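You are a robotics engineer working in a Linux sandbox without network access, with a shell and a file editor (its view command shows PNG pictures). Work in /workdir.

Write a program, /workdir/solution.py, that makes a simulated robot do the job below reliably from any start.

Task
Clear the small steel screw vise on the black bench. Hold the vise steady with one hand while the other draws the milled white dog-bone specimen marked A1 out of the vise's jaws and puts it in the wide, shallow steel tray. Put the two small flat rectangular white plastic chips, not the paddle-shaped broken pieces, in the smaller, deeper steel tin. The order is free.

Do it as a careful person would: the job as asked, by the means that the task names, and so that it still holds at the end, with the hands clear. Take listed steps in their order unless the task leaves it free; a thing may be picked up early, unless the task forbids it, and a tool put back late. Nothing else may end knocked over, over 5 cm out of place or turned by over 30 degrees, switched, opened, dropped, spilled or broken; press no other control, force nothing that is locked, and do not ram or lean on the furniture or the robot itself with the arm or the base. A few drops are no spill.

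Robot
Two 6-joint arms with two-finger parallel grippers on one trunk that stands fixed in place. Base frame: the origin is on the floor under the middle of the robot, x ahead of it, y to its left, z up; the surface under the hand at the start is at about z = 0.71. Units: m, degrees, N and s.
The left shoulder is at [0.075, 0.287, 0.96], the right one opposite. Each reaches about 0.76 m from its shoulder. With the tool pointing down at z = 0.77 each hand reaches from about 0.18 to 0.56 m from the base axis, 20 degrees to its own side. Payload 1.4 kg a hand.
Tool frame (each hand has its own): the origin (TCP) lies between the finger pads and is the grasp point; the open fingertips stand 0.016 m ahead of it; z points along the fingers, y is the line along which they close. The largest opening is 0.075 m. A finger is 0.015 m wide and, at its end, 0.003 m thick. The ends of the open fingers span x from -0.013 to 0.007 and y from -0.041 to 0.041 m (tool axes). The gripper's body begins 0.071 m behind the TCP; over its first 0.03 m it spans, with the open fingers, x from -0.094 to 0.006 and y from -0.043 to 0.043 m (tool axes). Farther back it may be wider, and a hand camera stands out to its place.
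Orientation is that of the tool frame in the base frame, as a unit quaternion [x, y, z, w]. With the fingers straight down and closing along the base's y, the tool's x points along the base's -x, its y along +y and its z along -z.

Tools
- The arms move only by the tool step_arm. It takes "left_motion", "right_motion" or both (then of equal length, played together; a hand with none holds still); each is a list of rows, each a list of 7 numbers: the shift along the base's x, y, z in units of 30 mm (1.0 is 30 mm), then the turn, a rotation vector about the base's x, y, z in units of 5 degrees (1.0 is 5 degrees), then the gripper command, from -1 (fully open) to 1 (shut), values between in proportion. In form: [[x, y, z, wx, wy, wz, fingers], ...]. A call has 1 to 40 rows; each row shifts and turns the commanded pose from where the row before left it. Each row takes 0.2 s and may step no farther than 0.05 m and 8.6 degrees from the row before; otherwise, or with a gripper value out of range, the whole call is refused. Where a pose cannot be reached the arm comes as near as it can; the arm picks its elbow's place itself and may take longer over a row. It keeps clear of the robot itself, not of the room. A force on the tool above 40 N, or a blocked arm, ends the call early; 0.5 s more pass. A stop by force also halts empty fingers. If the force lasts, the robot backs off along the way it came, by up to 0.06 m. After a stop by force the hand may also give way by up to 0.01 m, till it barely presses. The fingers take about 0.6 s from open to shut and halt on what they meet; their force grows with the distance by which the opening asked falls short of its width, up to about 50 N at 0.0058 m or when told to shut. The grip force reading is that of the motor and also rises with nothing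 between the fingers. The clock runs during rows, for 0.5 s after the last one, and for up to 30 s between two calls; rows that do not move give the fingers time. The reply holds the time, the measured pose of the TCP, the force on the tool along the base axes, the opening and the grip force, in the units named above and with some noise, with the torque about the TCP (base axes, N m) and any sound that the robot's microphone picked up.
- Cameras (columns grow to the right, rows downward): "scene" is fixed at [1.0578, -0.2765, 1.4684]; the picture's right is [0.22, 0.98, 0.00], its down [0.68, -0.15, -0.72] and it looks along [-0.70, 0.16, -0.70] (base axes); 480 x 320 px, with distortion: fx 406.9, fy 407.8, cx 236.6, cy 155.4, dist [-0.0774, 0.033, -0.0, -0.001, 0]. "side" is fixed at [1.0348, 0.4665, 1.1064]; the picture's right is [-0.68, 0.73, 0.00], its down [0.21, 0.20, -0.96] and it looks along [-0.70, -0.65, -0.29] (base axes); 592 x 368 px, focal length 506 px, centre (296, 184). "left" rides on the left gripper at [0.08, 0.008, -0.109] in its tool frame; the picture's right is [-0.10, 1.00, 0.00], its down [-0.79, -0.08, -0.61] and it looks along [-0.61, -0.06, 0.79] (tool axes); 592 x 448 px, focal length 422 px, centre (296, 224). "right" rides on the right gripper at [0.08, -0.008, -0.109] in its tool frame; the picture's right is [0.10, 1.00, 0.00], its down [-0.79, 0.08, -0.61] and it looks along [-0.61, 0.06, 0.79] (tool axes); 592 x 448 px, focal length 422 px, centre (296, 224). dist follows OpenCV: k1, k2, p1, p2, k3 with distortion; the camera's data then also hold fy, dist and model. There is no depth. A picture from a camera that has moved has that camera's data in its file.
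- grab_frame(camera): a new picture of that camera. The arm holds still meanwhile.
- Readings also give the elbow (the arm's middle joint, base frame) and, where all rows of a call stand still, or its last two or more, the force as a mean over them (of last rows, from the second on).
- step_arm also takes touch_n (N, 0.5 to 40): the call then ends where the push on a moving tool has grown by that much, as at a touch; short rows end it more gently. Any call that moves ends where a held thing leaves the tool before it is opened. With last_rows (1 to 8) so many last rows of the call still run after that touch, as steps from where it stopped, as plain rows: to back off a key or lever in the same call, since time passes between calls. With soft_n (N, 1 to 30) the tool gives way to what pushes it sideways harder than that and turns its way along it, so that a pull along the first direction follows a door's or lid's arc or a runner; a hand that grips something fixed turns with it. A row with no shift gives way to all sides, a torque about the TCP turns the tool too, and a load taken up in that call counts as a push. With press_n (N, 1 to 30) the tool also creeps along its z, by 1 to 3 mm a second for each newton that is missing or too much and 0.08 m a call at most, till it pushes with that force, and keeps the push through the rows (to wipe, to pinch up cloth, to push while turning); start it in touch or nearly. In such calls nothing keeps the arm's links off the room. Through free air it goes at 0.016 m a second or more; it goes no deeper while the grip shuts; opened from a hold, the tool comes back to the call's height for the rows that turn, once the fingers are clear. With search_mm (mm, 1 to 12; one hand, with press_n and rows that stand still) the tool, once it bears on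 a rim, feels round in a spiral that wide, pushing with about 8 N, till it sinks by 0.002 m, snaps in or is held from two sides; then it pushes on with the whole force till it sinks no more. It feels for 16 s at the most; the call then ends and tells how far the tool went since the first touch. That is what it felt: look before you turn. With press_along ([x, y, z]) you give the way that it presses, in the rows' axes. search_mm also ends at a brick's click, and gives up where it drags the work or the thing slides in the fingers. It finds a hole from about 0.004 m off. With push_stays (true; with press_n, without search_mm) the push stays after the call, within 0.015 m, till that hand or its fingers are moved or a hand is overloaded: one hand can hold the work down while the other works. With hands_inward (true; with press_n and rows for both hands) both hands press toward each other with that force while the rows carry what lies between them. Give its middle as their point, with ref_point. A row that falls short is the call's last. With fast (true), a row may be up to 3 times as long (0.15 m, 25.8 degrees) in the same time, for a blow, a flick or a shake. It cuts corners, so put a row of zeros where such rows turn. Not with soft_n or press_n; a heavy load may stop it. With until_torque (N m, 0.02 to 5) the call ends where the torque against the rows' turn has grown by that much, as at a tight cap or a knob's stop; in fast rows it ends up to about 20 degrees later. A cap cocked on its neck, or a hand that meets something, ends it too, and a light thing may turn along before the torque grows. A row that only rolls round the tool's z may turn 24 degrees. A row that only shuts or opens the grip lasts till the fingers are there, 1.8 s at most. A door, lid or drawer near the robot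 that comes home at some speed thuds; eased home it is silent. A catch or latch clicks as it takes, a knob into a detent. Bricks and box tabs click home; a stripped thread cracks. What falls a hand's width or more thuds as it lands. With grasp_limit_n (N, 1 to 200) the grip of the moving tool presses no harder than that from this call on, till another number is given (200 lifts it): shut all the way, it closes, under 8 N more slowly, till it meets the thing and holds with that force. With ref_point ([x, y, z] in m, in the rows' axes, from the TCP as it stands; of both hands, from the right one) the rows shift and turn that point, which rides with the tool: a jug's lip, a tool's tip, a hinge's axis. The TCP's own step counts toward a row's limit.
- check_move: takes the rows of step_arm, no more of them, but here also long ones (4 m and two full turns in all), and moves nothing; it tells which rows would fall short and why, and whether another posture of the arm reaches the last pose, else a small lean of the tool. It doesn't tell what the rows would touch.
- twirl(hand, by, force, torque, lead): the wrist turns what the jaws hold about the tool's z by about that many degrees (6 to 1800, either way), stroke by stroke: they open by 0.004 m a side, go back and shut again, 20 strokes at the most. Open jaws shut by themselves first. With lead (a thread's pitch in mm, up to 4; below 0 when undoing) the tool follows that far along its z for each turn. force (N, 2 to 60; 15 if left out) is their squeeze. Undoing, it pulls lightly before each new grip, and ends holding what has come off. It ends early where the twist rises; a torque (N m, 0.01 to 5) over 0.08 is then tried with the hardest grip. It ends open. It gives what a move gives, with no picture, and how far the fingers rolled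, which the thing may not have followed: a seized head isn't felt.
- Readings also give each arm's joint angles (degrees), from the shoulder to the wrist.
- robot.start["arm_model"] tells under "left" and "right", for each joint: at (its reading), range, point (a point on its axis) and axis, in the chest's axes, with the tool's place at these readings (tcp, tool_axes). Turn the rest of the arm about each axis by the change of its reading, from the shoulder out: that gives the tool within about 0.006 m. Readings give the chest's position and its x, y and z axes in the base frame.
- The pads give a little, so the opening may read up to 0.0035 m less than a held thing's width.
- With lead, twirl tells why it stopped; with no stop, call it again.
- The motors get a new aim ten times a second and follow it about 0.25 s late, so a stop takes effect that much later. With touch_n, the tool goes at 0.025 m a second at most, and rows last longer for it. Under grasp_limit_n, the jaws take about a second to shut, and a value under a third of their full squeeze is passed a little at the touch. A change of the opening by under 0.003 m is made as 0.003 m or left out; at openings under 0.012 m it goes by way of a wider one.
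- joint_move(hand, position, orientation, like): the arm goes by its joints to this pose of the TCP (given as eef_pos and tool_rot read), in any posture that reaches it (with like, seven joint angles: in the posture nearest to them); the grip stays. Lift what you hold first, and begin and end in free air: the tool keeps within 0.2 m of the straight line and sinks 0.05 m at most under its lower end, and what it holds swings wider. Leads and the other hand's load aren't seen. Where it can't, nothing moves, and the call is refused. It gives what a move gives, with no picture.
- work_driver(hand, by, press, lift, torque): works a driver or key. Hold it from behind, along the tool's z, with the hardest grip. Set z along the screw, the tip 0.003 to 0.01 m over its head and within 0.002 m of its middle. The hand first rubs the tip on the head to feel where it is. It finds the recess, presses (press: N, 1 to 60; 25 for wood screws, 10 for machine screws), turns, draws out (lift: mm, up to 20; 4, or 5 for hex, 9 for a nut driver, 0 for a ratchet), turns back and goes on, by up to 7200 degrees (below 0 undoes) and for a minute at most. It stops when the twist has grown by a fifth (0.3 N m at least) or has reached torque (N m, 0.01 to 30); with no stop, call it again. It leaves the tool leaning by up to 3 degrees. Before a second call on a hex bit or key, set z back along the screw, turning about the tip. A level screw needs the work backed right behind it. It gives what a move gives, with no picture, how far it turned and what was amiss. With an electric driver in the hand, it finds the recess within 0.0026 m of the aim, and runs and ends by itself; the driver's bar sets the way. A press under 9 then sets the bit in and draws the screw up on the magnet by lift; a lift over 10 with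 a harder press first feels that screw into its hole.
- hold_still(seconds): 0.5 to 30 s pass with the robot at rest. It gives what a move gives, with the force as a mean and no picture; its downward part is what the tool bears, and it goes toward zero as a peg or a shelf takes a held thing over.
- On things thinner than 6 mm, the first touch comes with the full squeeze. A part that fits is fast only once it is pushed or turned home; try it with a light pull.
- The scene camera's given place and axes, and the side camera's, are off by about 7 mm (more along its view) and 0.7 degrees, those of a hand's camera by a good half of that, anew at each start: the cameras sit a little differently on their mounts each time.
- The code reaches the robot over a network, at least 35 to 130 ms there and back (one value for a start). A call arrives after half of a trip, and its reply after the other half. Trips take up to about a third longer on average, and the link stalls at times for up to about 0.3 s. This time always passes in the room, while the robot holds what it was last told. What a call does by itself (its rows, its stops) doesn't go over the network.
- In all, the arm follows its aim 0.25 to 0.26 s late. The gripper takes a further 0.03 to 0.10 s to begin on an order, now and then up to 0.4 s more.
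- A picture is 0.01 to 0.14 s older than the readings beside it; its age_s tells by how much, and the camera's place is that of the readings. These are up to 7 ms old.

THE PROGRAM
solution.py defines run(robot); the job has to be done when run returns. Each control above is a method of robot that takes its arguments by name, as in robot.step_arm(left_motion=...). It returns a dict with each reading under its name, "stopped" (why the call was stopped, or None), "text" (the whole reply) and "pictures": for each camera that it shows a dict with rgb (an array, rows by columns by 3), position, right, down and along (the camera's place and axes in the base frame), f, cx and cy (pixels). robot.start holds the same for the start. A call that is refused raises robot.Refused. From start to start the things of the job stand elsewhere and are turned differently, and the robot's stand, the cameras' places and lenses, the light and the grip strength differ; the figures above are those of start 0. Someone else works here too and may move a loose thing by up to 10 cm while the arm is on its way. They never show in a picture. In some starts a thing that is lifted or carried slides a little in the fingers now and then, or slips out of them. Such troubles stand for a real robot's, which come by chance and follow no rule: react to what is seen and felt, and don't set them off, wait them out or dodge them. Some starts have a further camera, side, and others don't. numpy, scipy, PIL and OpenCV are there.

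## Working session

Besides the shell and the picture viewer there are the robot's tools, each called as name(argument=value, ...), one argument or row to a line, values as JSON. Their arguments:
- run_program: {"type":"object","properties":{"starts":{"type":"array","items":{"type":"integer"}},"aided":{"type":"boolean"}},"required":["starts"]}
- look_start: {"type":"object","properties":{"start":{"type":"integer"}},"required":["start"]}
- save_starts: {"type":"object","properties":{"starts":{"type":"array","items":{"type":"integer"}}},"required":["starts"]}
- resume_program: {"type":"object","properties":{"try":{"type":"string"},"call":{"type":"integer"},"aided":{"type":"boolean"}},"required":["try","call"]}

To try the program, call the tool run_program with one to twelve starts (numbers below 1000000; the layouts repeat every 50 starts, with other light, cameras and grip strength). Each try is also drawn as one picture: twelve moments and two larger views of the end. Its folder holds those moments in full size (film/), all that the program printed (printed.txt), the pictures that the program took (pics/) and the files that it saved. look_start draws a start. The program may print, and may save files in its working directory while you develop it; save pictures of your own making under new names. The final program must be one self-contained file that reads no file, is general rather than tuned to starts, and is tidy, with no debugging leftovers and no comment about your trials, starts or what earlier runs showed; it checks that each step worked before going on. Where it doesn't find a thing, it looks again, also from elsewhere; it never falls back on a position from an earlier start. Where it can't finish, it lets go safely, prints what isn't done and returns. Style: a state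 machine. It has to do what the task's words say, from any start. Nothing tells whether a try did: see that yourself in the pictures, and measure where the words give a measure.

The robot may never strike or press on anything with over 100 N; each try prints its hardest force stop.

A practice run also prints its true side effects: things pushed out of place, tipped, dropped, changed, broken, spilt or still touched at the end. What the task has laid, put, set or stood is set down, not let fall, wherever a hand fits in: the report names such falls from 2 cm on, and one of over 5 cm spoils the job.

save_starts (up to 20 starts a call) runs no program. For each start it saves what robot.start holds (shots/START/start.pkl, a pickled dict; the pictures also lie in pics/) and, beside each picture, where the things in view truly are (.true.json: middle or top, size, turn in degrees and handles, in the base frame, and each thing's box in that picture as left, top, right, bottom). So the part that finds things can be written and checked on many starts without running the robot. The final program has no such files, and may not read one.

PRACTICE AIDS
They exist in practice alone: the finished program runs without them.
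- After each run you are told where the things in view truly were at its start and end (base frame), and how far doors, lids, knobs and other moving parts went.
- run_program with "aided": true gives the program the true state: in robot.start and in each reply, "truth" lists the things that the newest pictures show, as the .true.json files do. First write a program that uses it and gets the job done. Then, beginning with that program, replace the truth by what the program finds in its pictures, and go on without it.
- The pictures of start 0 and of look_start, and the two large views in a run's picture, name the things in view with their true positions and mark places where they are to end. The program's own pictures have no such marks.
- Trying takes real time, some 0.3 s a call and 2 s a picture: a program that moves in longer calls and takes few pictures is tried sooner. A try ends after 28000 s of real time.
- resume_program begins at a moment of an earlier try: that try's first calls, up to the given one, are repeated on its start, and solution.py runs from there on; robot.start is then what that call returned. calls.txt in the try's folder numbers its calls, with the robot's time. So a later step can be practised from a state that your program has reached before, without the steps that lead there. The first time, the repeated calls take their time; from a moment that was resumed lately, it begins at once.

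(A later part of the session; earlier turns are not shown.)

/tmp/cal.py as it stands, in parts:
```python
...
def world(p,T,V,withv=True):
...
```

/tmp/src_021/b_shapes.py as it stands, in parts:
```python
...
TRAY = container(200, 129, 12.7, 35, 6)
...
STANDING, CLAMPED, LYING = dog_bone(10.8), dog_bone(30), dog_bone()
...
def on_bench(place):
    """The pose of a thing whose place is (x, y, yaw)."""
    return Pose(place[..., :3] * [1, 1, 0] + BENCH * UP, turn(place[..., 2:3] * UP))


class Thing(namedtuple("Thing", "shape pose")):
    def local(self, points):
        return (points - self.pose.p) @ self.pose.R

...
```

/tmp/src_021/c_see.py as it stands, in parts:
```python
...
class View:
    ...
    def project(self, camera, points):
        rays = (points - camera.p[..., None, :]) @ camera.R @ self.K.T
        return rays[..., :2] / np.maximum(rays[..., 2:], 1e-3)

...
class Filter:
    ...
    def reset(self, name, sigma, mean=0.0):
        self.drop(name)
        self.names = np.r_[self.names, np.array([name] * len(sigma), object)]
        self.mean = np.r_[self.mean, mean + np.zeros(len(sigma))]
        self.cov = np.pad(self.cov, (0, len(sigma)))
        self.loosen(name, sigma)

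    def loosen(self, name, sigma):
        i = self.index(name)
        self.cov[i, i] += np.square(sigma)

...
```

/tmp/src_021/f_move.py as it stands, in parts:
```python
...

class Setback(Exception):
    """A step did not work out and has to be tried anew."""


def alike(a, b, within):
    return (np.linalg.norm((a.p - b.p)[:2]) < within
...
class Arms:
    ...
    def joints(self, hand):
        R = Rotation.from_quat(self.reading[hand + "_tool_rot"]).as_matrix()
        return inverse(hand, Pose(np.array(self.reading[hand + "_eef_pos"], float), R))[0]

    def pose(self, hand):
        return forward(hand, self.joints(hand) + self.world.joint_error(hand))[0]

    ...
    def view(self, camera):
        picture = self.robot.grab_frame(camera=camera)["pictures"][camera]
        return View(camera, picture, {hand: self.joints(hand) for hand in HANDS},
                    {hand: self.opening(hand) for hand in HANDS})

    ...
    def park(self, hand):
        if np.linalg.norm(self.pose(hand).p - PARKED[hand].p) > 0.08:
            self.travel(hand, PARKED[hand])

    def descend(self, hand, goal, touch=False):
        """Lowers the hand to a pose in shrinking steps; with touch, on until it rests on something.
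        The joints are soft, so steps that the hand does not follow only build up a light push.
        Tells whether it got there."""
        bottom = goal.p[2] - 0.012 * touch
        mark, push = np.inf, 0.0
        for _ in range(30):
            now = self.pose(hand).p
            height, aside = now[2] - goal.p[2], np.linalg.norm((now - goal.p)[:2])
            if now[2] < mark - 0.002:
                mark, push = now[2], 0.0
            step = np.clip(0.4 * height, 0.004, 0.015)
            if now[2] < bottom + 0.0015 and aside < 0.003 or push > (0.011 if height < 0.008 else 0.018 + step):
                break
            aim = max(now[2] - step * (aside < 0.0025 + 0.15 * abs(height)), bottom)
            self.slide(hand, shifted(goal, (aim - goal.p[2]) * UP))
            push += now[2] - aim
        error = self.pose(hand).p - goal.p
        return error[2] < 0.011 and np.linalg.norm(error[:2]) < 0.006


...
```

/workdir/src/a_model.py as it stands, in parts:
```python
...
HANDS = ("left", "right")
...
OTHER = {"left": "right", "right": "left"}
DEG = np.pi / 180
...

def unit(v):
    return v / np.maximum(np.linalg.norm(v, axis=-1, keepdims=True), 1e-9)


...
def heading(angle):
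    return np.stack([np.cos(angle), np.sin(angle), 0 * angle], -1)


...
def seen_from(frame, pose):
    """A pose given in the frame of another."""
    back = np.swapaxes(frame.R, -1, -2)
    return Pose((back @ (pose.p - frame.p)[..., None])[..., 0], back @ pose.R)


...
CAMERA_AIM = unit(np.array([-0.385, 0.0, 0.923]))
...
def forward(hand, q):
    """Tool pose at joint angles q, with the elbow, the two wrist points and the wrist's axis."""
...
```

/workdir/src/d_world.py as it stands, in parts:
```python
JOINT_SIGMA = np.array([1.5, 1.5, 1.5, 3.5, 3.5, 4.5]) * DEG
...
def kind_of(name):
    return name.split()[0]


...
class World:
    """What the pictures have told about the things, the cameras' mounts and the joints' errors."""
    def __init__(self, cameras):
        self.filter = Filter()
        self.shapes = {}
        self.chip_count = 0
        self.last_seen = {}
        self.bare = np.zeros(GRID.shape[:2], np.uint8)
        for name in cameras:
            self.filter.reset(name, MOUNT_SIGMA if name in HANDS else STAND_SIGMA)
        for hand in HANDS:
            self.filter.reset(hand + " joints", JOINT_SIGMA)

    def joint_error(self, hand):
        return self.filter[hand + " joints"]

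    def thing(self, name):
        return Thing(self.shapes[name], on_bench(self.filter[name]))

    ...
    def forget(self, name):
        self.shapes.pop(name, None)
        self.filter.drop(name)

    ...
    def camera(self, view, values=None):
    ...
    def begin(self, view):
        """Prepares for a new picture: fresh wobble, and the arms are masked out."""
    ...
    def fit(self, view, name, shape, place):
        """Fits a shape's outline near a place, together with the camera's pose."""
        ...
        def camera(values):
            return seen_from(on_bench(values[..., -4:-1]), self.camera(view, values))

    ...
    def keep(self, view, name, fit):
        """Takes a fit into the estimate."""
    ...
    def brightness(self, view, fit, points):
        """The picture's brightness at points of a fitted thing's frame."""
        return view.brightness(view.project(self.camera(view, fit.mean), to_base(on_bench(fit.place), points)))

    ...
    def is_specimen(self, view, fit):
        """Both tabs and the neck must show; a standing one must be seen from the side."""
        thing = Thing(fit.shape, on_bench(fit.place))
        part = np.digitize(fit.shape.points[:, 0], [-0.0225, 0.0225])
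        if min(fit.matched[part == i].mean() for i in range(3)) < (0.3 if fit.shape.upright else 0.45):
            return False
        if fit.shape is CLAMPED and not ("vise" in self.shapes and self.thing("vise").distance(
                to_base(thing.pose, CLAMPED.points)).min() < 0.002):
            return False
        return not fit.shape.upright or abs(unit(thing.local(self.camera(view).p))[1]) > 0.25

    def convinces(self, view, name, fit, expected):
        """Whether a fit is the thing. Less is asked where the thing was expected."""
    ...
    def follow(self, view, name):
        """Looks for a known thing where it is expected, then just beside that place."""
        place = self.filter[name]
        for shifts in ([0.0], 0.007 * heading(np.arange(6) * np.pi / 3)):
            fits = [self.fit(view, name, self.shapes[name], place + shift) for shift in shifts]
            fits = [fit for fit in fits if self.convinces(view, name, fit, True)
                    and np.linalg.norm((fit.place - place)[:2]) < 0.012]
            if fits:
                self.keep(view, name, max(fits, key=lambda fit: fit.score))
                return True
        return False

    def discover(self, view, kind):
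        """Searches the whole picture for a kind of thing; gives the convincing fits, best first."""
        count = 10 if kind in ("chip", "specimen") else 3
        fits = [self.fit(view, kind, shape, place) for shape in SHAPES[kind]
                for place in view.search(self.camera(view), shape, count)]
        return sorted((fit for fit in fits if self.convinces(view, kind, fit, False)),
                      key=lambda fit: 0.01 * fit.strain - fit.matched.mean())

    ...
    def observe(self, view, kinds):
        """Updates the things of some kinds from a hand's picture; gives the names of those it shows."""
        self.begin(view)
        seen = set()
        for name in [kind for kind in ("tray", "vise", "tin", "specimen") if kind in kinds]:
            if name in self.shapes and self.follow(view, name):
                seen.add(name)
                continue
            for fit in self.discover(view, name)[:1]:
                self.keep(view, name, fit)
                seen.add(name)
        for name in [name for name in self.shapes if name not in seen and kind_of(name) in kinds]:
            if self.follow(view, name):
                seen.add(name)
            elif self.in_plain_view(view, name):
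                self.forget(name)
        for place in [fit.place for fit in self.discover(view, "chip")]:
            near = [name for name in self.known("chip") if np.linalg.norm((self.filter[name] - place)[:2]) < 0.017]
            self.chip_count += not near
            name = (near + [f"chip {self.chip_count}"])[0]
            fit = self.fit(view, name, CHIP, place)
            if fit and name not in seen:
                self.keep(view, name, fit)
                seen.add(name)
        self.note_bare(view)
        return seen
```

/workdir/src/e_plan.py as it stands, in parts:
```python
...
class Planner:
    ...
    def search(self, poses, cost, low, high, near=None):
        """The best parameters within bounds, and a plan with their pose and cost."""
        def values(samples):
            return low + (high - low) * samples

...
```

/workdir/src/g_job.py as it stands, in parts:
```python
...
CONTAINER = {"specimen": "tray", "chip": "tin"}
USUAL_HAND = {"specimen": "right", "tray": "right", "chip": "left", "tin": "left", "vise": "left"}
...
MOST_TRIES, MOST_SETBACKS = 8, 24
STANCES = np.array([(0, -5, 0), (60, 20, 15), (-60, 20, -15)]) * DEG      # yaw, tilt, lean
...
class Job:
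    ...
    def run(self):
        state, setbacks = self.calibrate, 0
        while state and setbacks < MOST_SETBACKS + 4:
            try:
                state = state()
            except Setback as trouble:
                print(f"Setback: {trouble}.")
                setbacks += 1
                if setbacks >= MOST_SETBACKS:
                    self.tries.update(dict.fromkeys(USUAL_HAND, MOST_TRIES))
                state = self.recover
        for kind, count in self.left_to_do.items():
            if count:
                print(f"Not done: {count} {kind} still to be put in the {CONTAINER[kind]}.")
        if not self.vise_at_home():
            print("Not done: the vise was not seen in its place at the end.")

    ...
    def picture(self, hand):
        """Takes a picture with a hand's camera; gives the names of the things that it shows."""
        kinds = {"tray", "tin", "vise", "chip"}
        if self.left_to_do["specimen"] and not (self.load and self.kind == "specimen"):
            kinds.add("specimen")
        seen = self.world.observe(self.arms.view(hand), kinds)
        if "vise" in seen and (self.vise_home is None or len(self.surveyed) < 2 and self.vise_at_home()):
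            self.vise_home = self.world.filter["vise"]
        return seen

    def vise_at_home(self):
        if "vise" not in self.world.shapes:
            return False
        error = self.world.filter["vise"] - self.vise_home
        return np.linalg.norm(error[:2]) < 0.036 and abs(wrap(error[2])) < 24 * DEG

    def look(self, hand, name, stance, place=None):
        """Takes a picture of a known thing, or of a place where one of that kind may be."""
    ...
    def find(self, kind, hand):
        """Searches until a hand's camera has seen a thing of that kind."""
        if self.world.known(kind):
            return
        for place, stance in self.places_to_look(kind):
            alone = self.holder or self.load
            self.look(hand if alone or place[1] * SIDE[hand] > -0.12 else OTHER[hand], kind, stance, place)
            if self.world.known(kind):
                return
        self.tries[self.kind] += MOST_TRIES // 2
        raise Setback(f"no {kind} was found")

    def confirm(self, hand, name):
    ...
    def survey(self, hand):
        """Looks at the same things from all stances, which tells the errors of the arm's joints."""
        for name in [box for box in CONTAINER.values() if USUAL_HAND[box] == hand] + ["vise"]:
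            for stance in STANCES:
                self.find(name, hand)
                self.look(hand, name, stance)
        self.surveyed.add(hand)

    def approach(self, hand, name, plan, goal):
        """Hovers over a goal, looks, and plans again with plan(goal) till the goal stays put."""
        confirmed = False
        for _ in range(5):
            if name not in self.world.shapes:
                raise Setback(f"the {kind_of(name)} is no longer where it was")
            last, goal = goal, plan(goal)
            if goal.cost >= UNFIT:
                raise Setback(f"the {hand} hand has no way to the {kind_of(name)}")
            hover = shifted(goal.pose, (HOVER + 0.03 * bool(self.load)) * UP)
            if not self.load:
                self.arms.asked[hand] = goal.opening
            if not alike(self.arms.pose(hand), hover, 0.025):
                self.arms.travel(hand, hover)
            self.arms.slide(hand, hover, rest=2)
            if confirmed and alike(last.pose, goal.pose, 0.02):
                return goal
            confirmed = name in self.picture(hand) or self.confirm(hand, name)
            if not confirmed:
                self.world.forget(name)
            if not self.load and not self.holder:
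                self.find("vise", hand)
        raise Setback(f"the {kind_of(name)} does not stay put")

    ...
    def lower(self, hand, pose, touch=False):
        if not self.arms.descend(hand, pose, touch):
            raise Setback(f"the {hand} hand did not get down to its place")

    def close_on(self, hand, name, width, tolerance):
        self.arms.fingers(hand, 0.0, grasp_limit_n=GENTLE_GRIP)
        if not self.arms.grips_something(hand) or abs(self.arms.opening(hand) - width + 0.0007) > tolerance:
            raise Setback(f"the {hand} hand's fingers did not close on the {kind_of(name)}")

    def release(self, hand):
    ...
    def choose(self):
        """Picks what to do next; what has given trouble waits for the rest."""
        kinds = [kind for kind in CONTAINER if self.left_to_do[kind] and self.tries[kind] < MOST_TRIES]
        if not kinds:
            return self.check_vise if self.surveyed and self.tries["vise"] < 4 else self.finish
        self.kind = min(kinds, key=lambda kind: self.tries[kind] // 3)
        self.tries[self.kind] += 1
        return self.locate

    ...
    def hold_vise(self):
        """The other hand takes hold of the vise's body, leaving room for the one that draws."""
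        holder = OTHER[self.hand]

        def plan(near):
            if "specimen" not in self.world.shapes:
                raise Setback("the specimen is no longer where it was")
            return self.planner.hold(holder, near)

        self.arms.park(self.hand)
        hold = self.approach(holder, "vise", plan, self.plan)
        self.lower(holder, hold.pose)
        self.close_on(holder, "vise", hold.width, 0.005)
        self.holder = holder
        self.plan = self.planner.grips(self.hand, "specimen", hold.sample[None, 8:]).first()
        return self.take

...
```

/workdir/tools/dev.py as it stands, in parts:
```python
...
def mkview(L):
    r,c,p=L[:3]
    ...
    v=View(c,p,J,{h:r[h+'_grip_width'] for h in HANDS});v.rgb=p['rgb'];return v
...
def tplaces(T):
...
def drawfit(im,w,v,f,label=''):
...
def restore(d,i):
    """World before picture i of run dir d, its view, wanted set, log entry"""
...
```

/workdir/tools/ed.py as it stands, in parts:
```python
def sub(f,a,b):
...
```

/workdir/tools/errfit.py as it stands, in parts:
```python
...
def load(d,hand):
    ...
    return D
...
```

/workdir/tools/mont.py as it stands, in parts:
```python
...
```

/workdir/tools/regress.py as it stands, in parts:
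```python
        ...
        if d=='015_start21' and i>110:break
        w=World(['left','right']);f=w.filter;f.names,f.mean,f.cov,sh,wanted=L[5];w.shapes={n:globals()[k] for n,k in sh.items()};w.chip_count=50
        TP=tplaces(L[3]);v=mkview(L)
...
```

View /workdir/v/a.png

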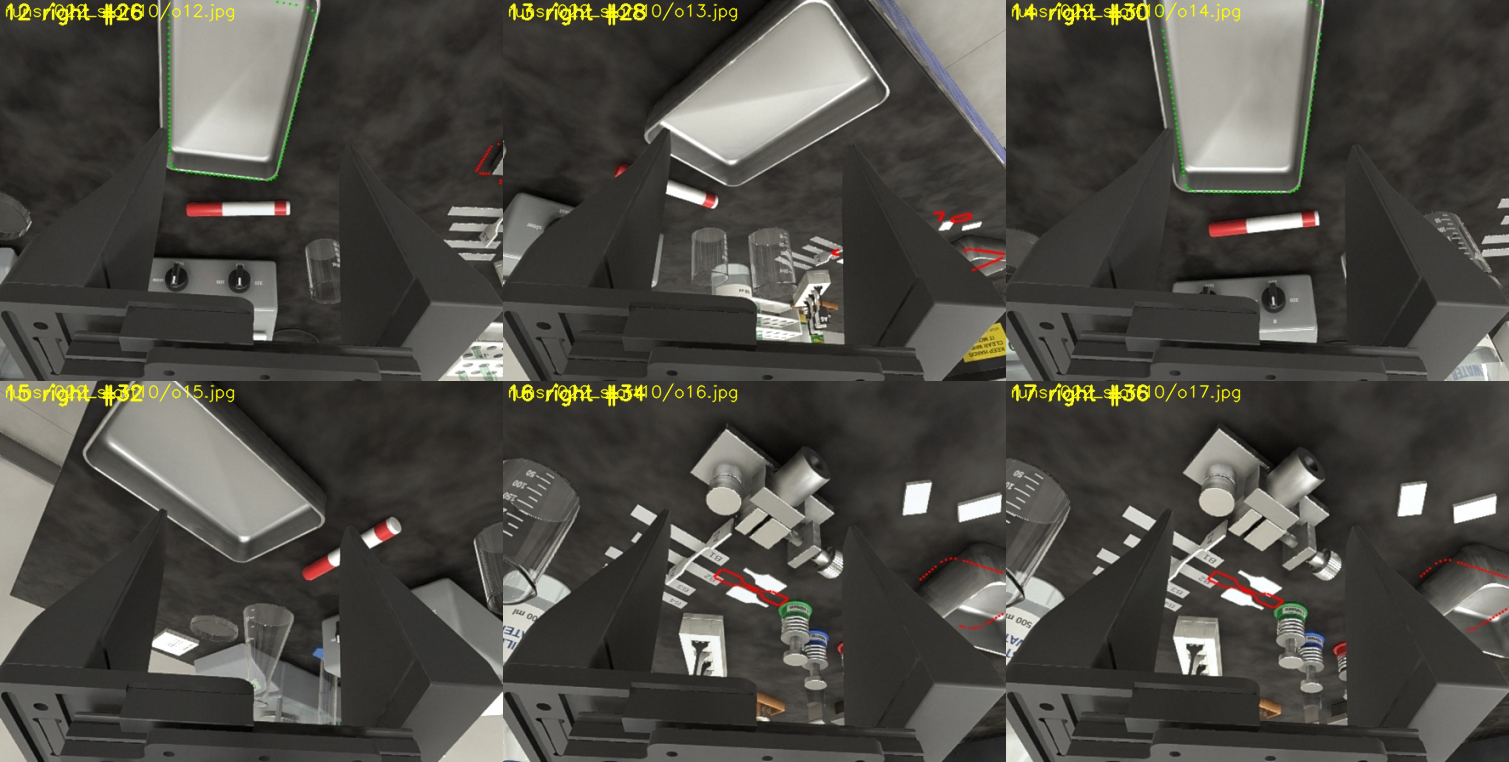

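```bash
cd /workdir; cat > tools/fresh.py <<'EOF'
# discovery with a fresh joint prior on survey pictures: how often found, and how far the implied camera is from the final calibration's
from dev import *
cv2.setNumThreads(1)
tot=Counter()
for d in sorted(sum([glob.glob('/workdir/runs/'+p) for p in sys.argv[1:]],[])):
    LOG=pickle.load(open(d+'/log.pkl','rb'));d=d.split('/')[-1];last=[L for L in LOG if len(L)>5][-1];out=''
    def W(L):
        w=World(['left','right']);f=w.filter;f.names,f.mean,f.cov=[a.copy() for a in L[5][:3]];return w
    for i,L in enumerate(LOG[:19]):
        if len(L)<6:continue
        v=mkview(L);good=W(last);good.begin(v);TP=tplaces(L[3]);cam=good.camera(v)
        for k,p in TP:
            if k not in('vise','tin','tray'):continue
            s=unit(on_bench(p).p-cam.p)@cam.R@np.array([[1,0,0],[0,1,0],[0,0,1]])
            if s@(seen_from(forward(v.name,v.joints[v.name])[0],v.given).R.T@CAMERA_AIM)<.985:continue
            w=W(L);w.filter.reset(v.name+' joints',JOINT_SIGMA);v=mkview(L);w.begin(v);F=w.discover(v,k);G=good.discover(v,k)
            if not F:tot[k,'none']+=1;out+=f' {i}{k}:none';continue
            if not G:tot[k,'nogood']+=1;continue
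            a,b=[seen_from(on_bench(f.place),x.camera(v,f.mean)) for x,f in((w,F[0]),(good,G[0]))]
            e=abs(a.p[2]-b.p[2])*1e3;r=np.arccos(min(1,a.R[2]@b.R[2]))/DEG
            tot[k,'ok' if e<6 and r<1.5 else 'off']+=1
            if not(e<6 and r<1.5):out+=f' {i}{k}:z{e:.0f} r{r:.1f} s{F[0].score:.2f}/{G[0].score:.2f}'
    print(d,out,flush=True)
print(sorted(tot.items()))
EOF
cd tools; (python3 fresh.py '020*' '016*' > /tmp/e1.txt 2>&1 &  python3 fresh.py '021*' '022_start9' > /tmp/e2.txt 2>&1; wait); cat /tmp/e1.txt /tmp/e2.txt; python3 - <<'EOF'
from dev import *
w,v,_,L=restore('022_start10',12);w.begin(v)
f=w.fit(v,'tray',TRAY,w.filter['tray']);print('follow',f.score,f.strain,f.mean[12:18]/DEG,f.mean[-1])
for f in w.discover(v,'tray'):print('disc',f.score,f.strain,f.mean[12:18]/DEG,f.mean[-1])
EOF
```

```text
016_start21 
016_start23 
016_start25  3tin:z7 r2.8 s0.90/1.00
016_start3  4tin:z0 r2.1 s0.92/1.00
020_start0 
020_start1 
020_start2 
020_start3 
020_start4 
020_start6 
[(('tin', 'off'), 2), (('tin', 'ok'), 38), (('tray', 'ok'), 36), (('vise', 'ok'), 66)]
021_start10 
021_start11  7tin:z7 r1.2 s0.85/1.00
021_start12 
021_start13 
021_start14  16vise:none
021_start7 
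021_start8  18vise:none
021_start9 
022_start9 
[(('tin', 'off'), 1), (('tin', 'ok'), 35), (('tray', 'ok'), 36), (('vise', 'none'), 2), (('vise', 'ok'), 54)]
follow 0.9047619047619048 0.9161232253897382 [ 0.251 -0.281 -0.295  1.496  0.466 -0.839] 0.39074117985975115
disc 1.0 0.5198926341265409 [ 0.051 -0.255 -0.254  1.589  0.442 -0.049] 0.3472310361003776
disc 0.9014084507042254 0.6836931294824363 [ 0.108 -0.239 -0.26   1.733  0.584 -0.296] 0.2844302697060401
disc 0.9264705882352942 0.4361835260205553 [ 0.059 -0.263 -0.207  1.742  0.573 -0.243] 0.2791343297539687
```

```bash
cd /workdir; cat > tools/lying.py <<'EOF'
from dev import *
cv2.setNumThreads(1);ims=[]
IN=np.array([(x,y,3) for x in range(-46,47,2) for y in ((-6,0,6) if abs(x)>25 else (0,))])/1000
for a in sys.argv[1:]:
    d,I=a.split(':')
    for i in map(int,I.split(',')):
        w,v,_,L=restore(d,i);w.begin(v);w.forget('specimen')
        for n in ('vise','tray','tin'):
            if n in w.shapes:w.follow(v,n)
        for p in v.search(w.camera(v),LYING,10):
            f=w.fit(v,'specimen',LYING,p)
            if f is None or f.score<.65:continue
            b=w.brightness(v,f,IN);b=b/np.median(b);neck=np.abs(IN[:,0])<.025
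            out=w.brightness(v,f,LYING.points+.003*LYING.outward)/np.median(w.brightness(v,f,IN));part=np.digitize(LYING.points[:,0],[-.0225,.0225])
            print(d,i,f.place,'s%.2f sh%.2f'%(f.score,f.shown.mean()),[round(f.matched[part==k].mean(),2).item() for k in range(3)],'neckmin %.2f tabs %.2f'%(b[neck].min(),(b[~neck]>.7).mean()),'dark',[round((out[part==k]<.7).mean(),2).item() for k in range(3)],'bloom %.2f'%f.mean[-1],w.convinces(v,'specimen',f,False))
            im=np.ascontiguousarray(v.rgb[...,::-1]).copy();drawfit(im,w,v,f);u=v.project(w.camera(v),on_bench(f.place).p[None])[0]
            ims.append(cv2.warpAffine(im,np.array([[2,0,2*(90-u[0])],[0,2,2*(90-u[1])]]),(360,360)));break
while len(ims)%4:ims.append(0*ims[0])
cv2.imwrite('/workdir/v/a.png',np.vstack([np.hstack(ims[k:k+4]) for k in range(0,len(ims),4)]))
EOF
cd tools; grep -c specimenL ../runs/0[12]*/dev.txt | grep -v ":0"; grep "specimenL\[" ../runs/022_start10/dev.txt | sed 's/.*PIC \([0-9]*\).*\(specimenL[^ ]* [^ ]* [^ ]*\).*/\1 \2/' | tr '\n' ';'; python3 lying.py 022_start10:9,10,11,22,28,71,72,81
```

```text
../runs/015_start21/dev.txt:7
../runs/015_start25/dev.txt:5
../runs/022_start10/dev.txt:19
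9 specimenL[671 105 93]e(52;10 specimenL[669 103 94]i3e(50;11 specimenL[669 104 94]i1e(50;22 specimenL[669 103 93]i2e(50;71 specimenL[642 -15 -3]e(47;72 specimenL[641 -14 -3]i2e(22;81 specimenL[640 -14 -2]e(46;022_start10 9 [0.671 0.105 1.629] s0.80 sh0.89 [1.0, 0.68, 0.45] neckmin 0.25 tabs 0.55 dark [1.0, 1.0, 0.95] bloom 0.44 True
022_start10 10 [0.635 0.045 1.577] s0.66 sh0.89 [0.5, 0.61, 0.64] neckmin 0.28 tabs 0.82 dark [0.73, 1.0, 1.0] bloom 0.51 False
022_start10 28 [0.668 0.104 1.626] s0.80 sh0.83 [1.0, 0.79, 0.18] neckmin 0.28 tabs 0.64 dark [1.0, 0.79, 0.86] bloom 0.45 False
022_start10 71 [ 0.642 -0.015 -0.048] s1.00 sh0.85 [0.5, 1.0, 1.0] neckmin 0.99 tabs 0.86 dark [1.0, 0.86, 1.0] bloom 0.19 True
022_start10 72 [ 0.641 -0.014 -0.045] s0.99 sh1.00 [1.0, 0.96, 1.0] neckmin 0.99 tabs 1.00 dark [1.0, 0.68, 0.59] bloom 0.05 True
022_start10 81 [ 0.64  -0.014 -0.044] s1.00 sh0.85 [0.5, 1.0, 1.0] neckmin 0.98 tabs 0.86 dark [1.0, 0.86, 0.95] bloom 0.15 True
```

View /workdir/v/a.png

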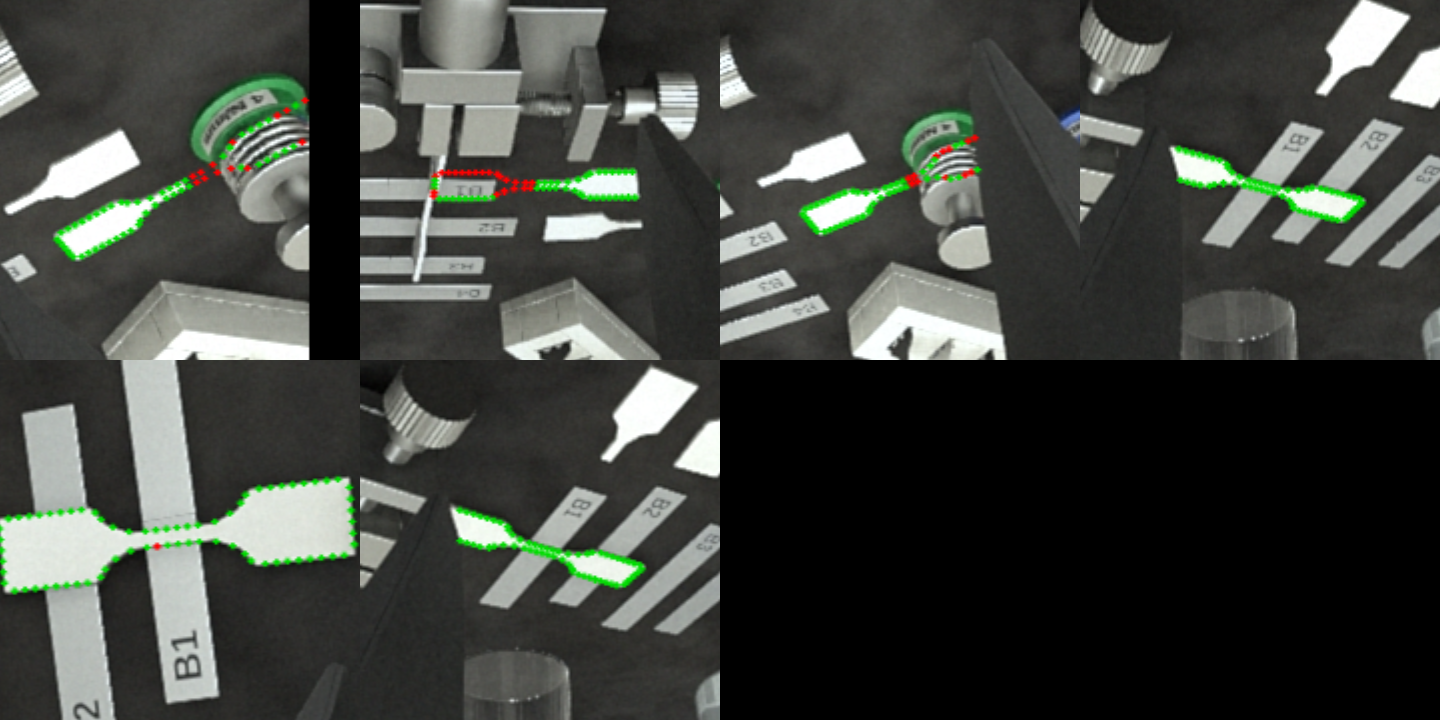

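```bash
cd /workdir; python3 - <<'EOF'
exec(open('/workdir/tools/ed.py').read())
sub('f_move.py','''class Setback(Exception):
    """A step did not work out and has to be tried anew."""


''','')
sub('a_model.py','''def unit(v):''','''class Setback(Exception):
    """A step did not work out and has to be tried anew."""


def unit(v):''')
sub('d_world.py','''    def thing(self, name):
''','''    def doubt(self, hand):
        """Gives up what was learnt about an arm's joints."""
        self.filter.reset(hand + " joints", JOINT_SIGMA)
        self.anchored.discard(hand)

    def thing(self, name):
        if name not in self.shapes:
            raise Setback(f"the {kind_of(name)} is no longer where it was")
''')
sub('d_world.py','''        for hand in HANDS:
            self.filter.reset(hand + " joints", JOINT_SIGMA)

    def joint_error''','''        for hand in HANDS:
            self.doubt(hand)

    def joint_error''')
sub('d_world.py','''        self.last_seen = {}
''','''        self.last_seen = {}
        self.anchored = set()
''')
sub('d_world.py','''        """Both tabs and the neck must show; a standing one must be seen from the side."""''','''        """Both tabs and an unbroken neck must show; a standing one must be seen from the side."""''')
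sub('d_world.py','''        return not fit.shape.upright or abs(unit(thing.local(self.camera(view).p))[1]) > 0.25
''','''        if fit.shape.upright:
            return abs(unit(thing.local(self.camera(view).p))[1]) > 0.25
        neck = self.brightness(view, fit, np.linspace([-0.024, 0, 0.003], [0.024, 0, 0.003], 25))
        return neck.min() > 0.6 * np.median(neck)
''')
sub('d_world.py','''        place = self.filter[name]
        for shifts in ([0.0], 0.007 * heading(np.arange(6) * np.pi / 3)):
            fits = [self.fit(view, name, self.shapes[name], place + shift) for shift in shifts]
            fits = [fit for fit in fits if self.convinces(view, name, fit, True)
                    and np.linalg.norm((fit.place - place)[:2]) < 0.012]
            if fits:
                self.keep(view, name, max(fits, key=lambda fit: fit.score))
                return True
        return False
''','''        place, fits = self.filter[name], []
        for shift in [0.0, *0.007 * heading(np.arange(6) * np.pi / 3)]:
            fit = self.fit(view, name, self.shapes[name], place + shift)
            if self.convinces(view, name, fit, True) and np.linalg.norm((fit.place - place)[:2]) < 0.012:
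                fits.append(fit)
                if fit.score > 0.95:
                    break
        if fits:
            self.keep(view, name, max(fits, key=lambda fit: fit.score - 0.01 * fit.strain))
        return bool(fits)
''')
sub('d_world.py','''        for name in [kind for kind in ("tray", "vise", "tin", "specimen") if kind in kinds]:
            if name in self.shapes and self.follow(view, name):
                seen.add(name)
                continue
            for fit in self.discover(view, name)[:1]:
                self.keep(view, name, fit)
                seen.add(name)
''','''        for name in [kind for kind in ("vise", "tray", "tin", "specimen") if kind in kinds]:
            if name in self.shapes and self.follow(view, name):
                seen.add(name)
            else:
                for fit in self.discover(view, name)[:1]:
                    self.keep(view, name, fit)
                    seen.add(name)
            # Only the vise's outline is rich enough to be trusted while an arm's errors are unknown.
            if not seen and view.name not in self.anchored:
                return seen
            self.anchored.add(view.name)
''')
sub('f_move.py','''        mark, push = np.inf, 0.0
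        for _ in range(30):
            now = self.pose(hand).p
''','''        mark, push, lag = np.inf, 0.0, 0.0
        for _ in range(30):
            now = self.pose(hand).p
''')
sub('f_move.py','''            if now[2] < bottom + 0.0015 and aside < 0.003 or push > (0.011 if height < 0.008 else 0.018 + step):
                break
''','''            blocked = push > (0.011 if height < 0.008 else 0.018 + step) or lag > 0.038
            if blocked or now[2] < bottom + 0.0015 and aside < 0.003:
                break
''')
sub('f_move.py','''            push += now[2] - aim
''','''            push += now[2] - aim
            lag = max(lag + self.pose(hand).p[2] - aim, 0)
''')
sub('g_job.py','''        for name in [box for box in CONTAINER.values() if USUAL_HAND[box] == hand] + ["vise"]:
            for stance in STANCES:
                self.find(name, hand)
                self.look(hand, name, stance)
        self.surveyed.add(hand)
''','''        for attempt in range(3):
            if attempt:
                self.world.doubt(hand)
            misses = 0
            for name in ["vise"] + [box for box in CONTAINER.values() if USUAL_HAND[box] == hand]:
                for stance in np.roll(STANCES, attempt, 0):
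                    self.find(name, hand)
                    misses += name not in self.look(hand, name, stance)
            if misses < 3:
                break
        self.surveyed.add(hand)
''')
sub('g_job.py','''            if name not in self.world.shapes:
                raise Setback(f"the {kind_of(name)} is no longer where it was")
''','')
sub('g_job.py','''        holder = OTHER[self.hand]

        def plan(near):
            if "specimen" not in self.world.shapes:
                raise Setback("the specimen is no longer where it was")
            return self.planner.hold(holder, near)

        self.arms.park(self.hand)
        hold = self.approach(holder, "vise", plan, self.plan)
''','''        holder = OTHER[self.hand]
        self.arms.park(self.hand)
        hold = self.approach(holder, "vise", lambda near: self.planner.hold(holder, near), self.plan)
''')
sub('g_job.py','''(self.vise_home is None or len(self.surveyed) < 2 and self.vise_at_home())''','''(self.vise_home is None or not self.hand and self.vise_at_home())''')
sub('g_job.py','''        if not self.arms.descend(hand, pose, touch):
            raise''','''        if not self.arms.descend(hand, pose, touch):
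            self.surveyed.discard(hand)
            raise''')
sub('g_job.py','''> tolerance:
            raise''','''> tolerance:
            self.surveyed.discard(hand)
            raise''')
sub('g_job.py','''        self.tries[self.kind] += MOST_TRIES // 2
''','''        self.tries[self.kind] += MOST_TRIES // 2
        self.surveyed.discard(hand)
''')
sub('g_job.py','''        for attempt in range(3):
            if attempt:
''','''        self.world.filter.loosen(hand + " joints", 0.3 * JOINT_SIGMA)
        for attempt in range(3):
            if attempt:
''')
sub('g_job.py','self.check_vise if self.surveyed and self.tries["vise"] < 4','self.check_vise if self.hand and self.tries["vise"] < 4')
sub('g_job.py','except Setback as trouble:','except (Setback, np.linalg.LinAlgError) as trouble:')
EOF
sed -i "s/w.shapes={n:globals()\[k\] for n,k in sh.items()};w.chip_count=50/w.shapes={n:globals()[k] for n,k in sh.items()};w.chip_count=50;w.anchored=set(HANDS)/" tools/dev.py tools/regress.py
tools/build.sh dev; sed -n '/def places_to_look/,/def confirm/p' src/g_job.py
```

```text
    def places_to_look(self, kind):
        """Where a thing was last seen and what the fixed cameras suggest, from every stance; then
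        the rest of the bench, ever farther from there."""
        last = self.world.last_seen.get(kind)
        if last is not None:
            yield from ((last, stance) for stance in STANCES)
        for camera in self.fixed_cameras if kind not in CONTAINER else []:
            for place in self.world.leads(self.arms.view(camera), kind):
                yield from ((place, stance) for stance in STANCES[:2])
        if last is None:
            last = np.array([0.5, 0.15 * SIDE[USUAL_HAND[kind]], 0])
        order = np.argsort(np.linalg.norm((SEARCH_PLACES - last)[:, :2], axis=1))
        for places in np.split(SEARCH_PLACES[order], [9]):
            yield from ((place, stance) for stance in STANCES for place in places)

    def find(self, kind, hand):
        """Searches until a hand's camera has seen a thing of that kind."""
        if self.world.known(kind):
            return
        for place, stance in self.places_to_look(kind):
            alone = self.holder or self.load
            self.look(hand if alone or place[1] * SIDE[hand] > -0.12 else OTHER[hand], kind, stance, place)
            if self.world.known(kind):
                return
        self.tries[self.kind] += MOST_TRIES // 2
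        self.surveyed.discard(hand)
        raise Setback(f"no {kind} was found")

    def confirm(self, hand, name):
```

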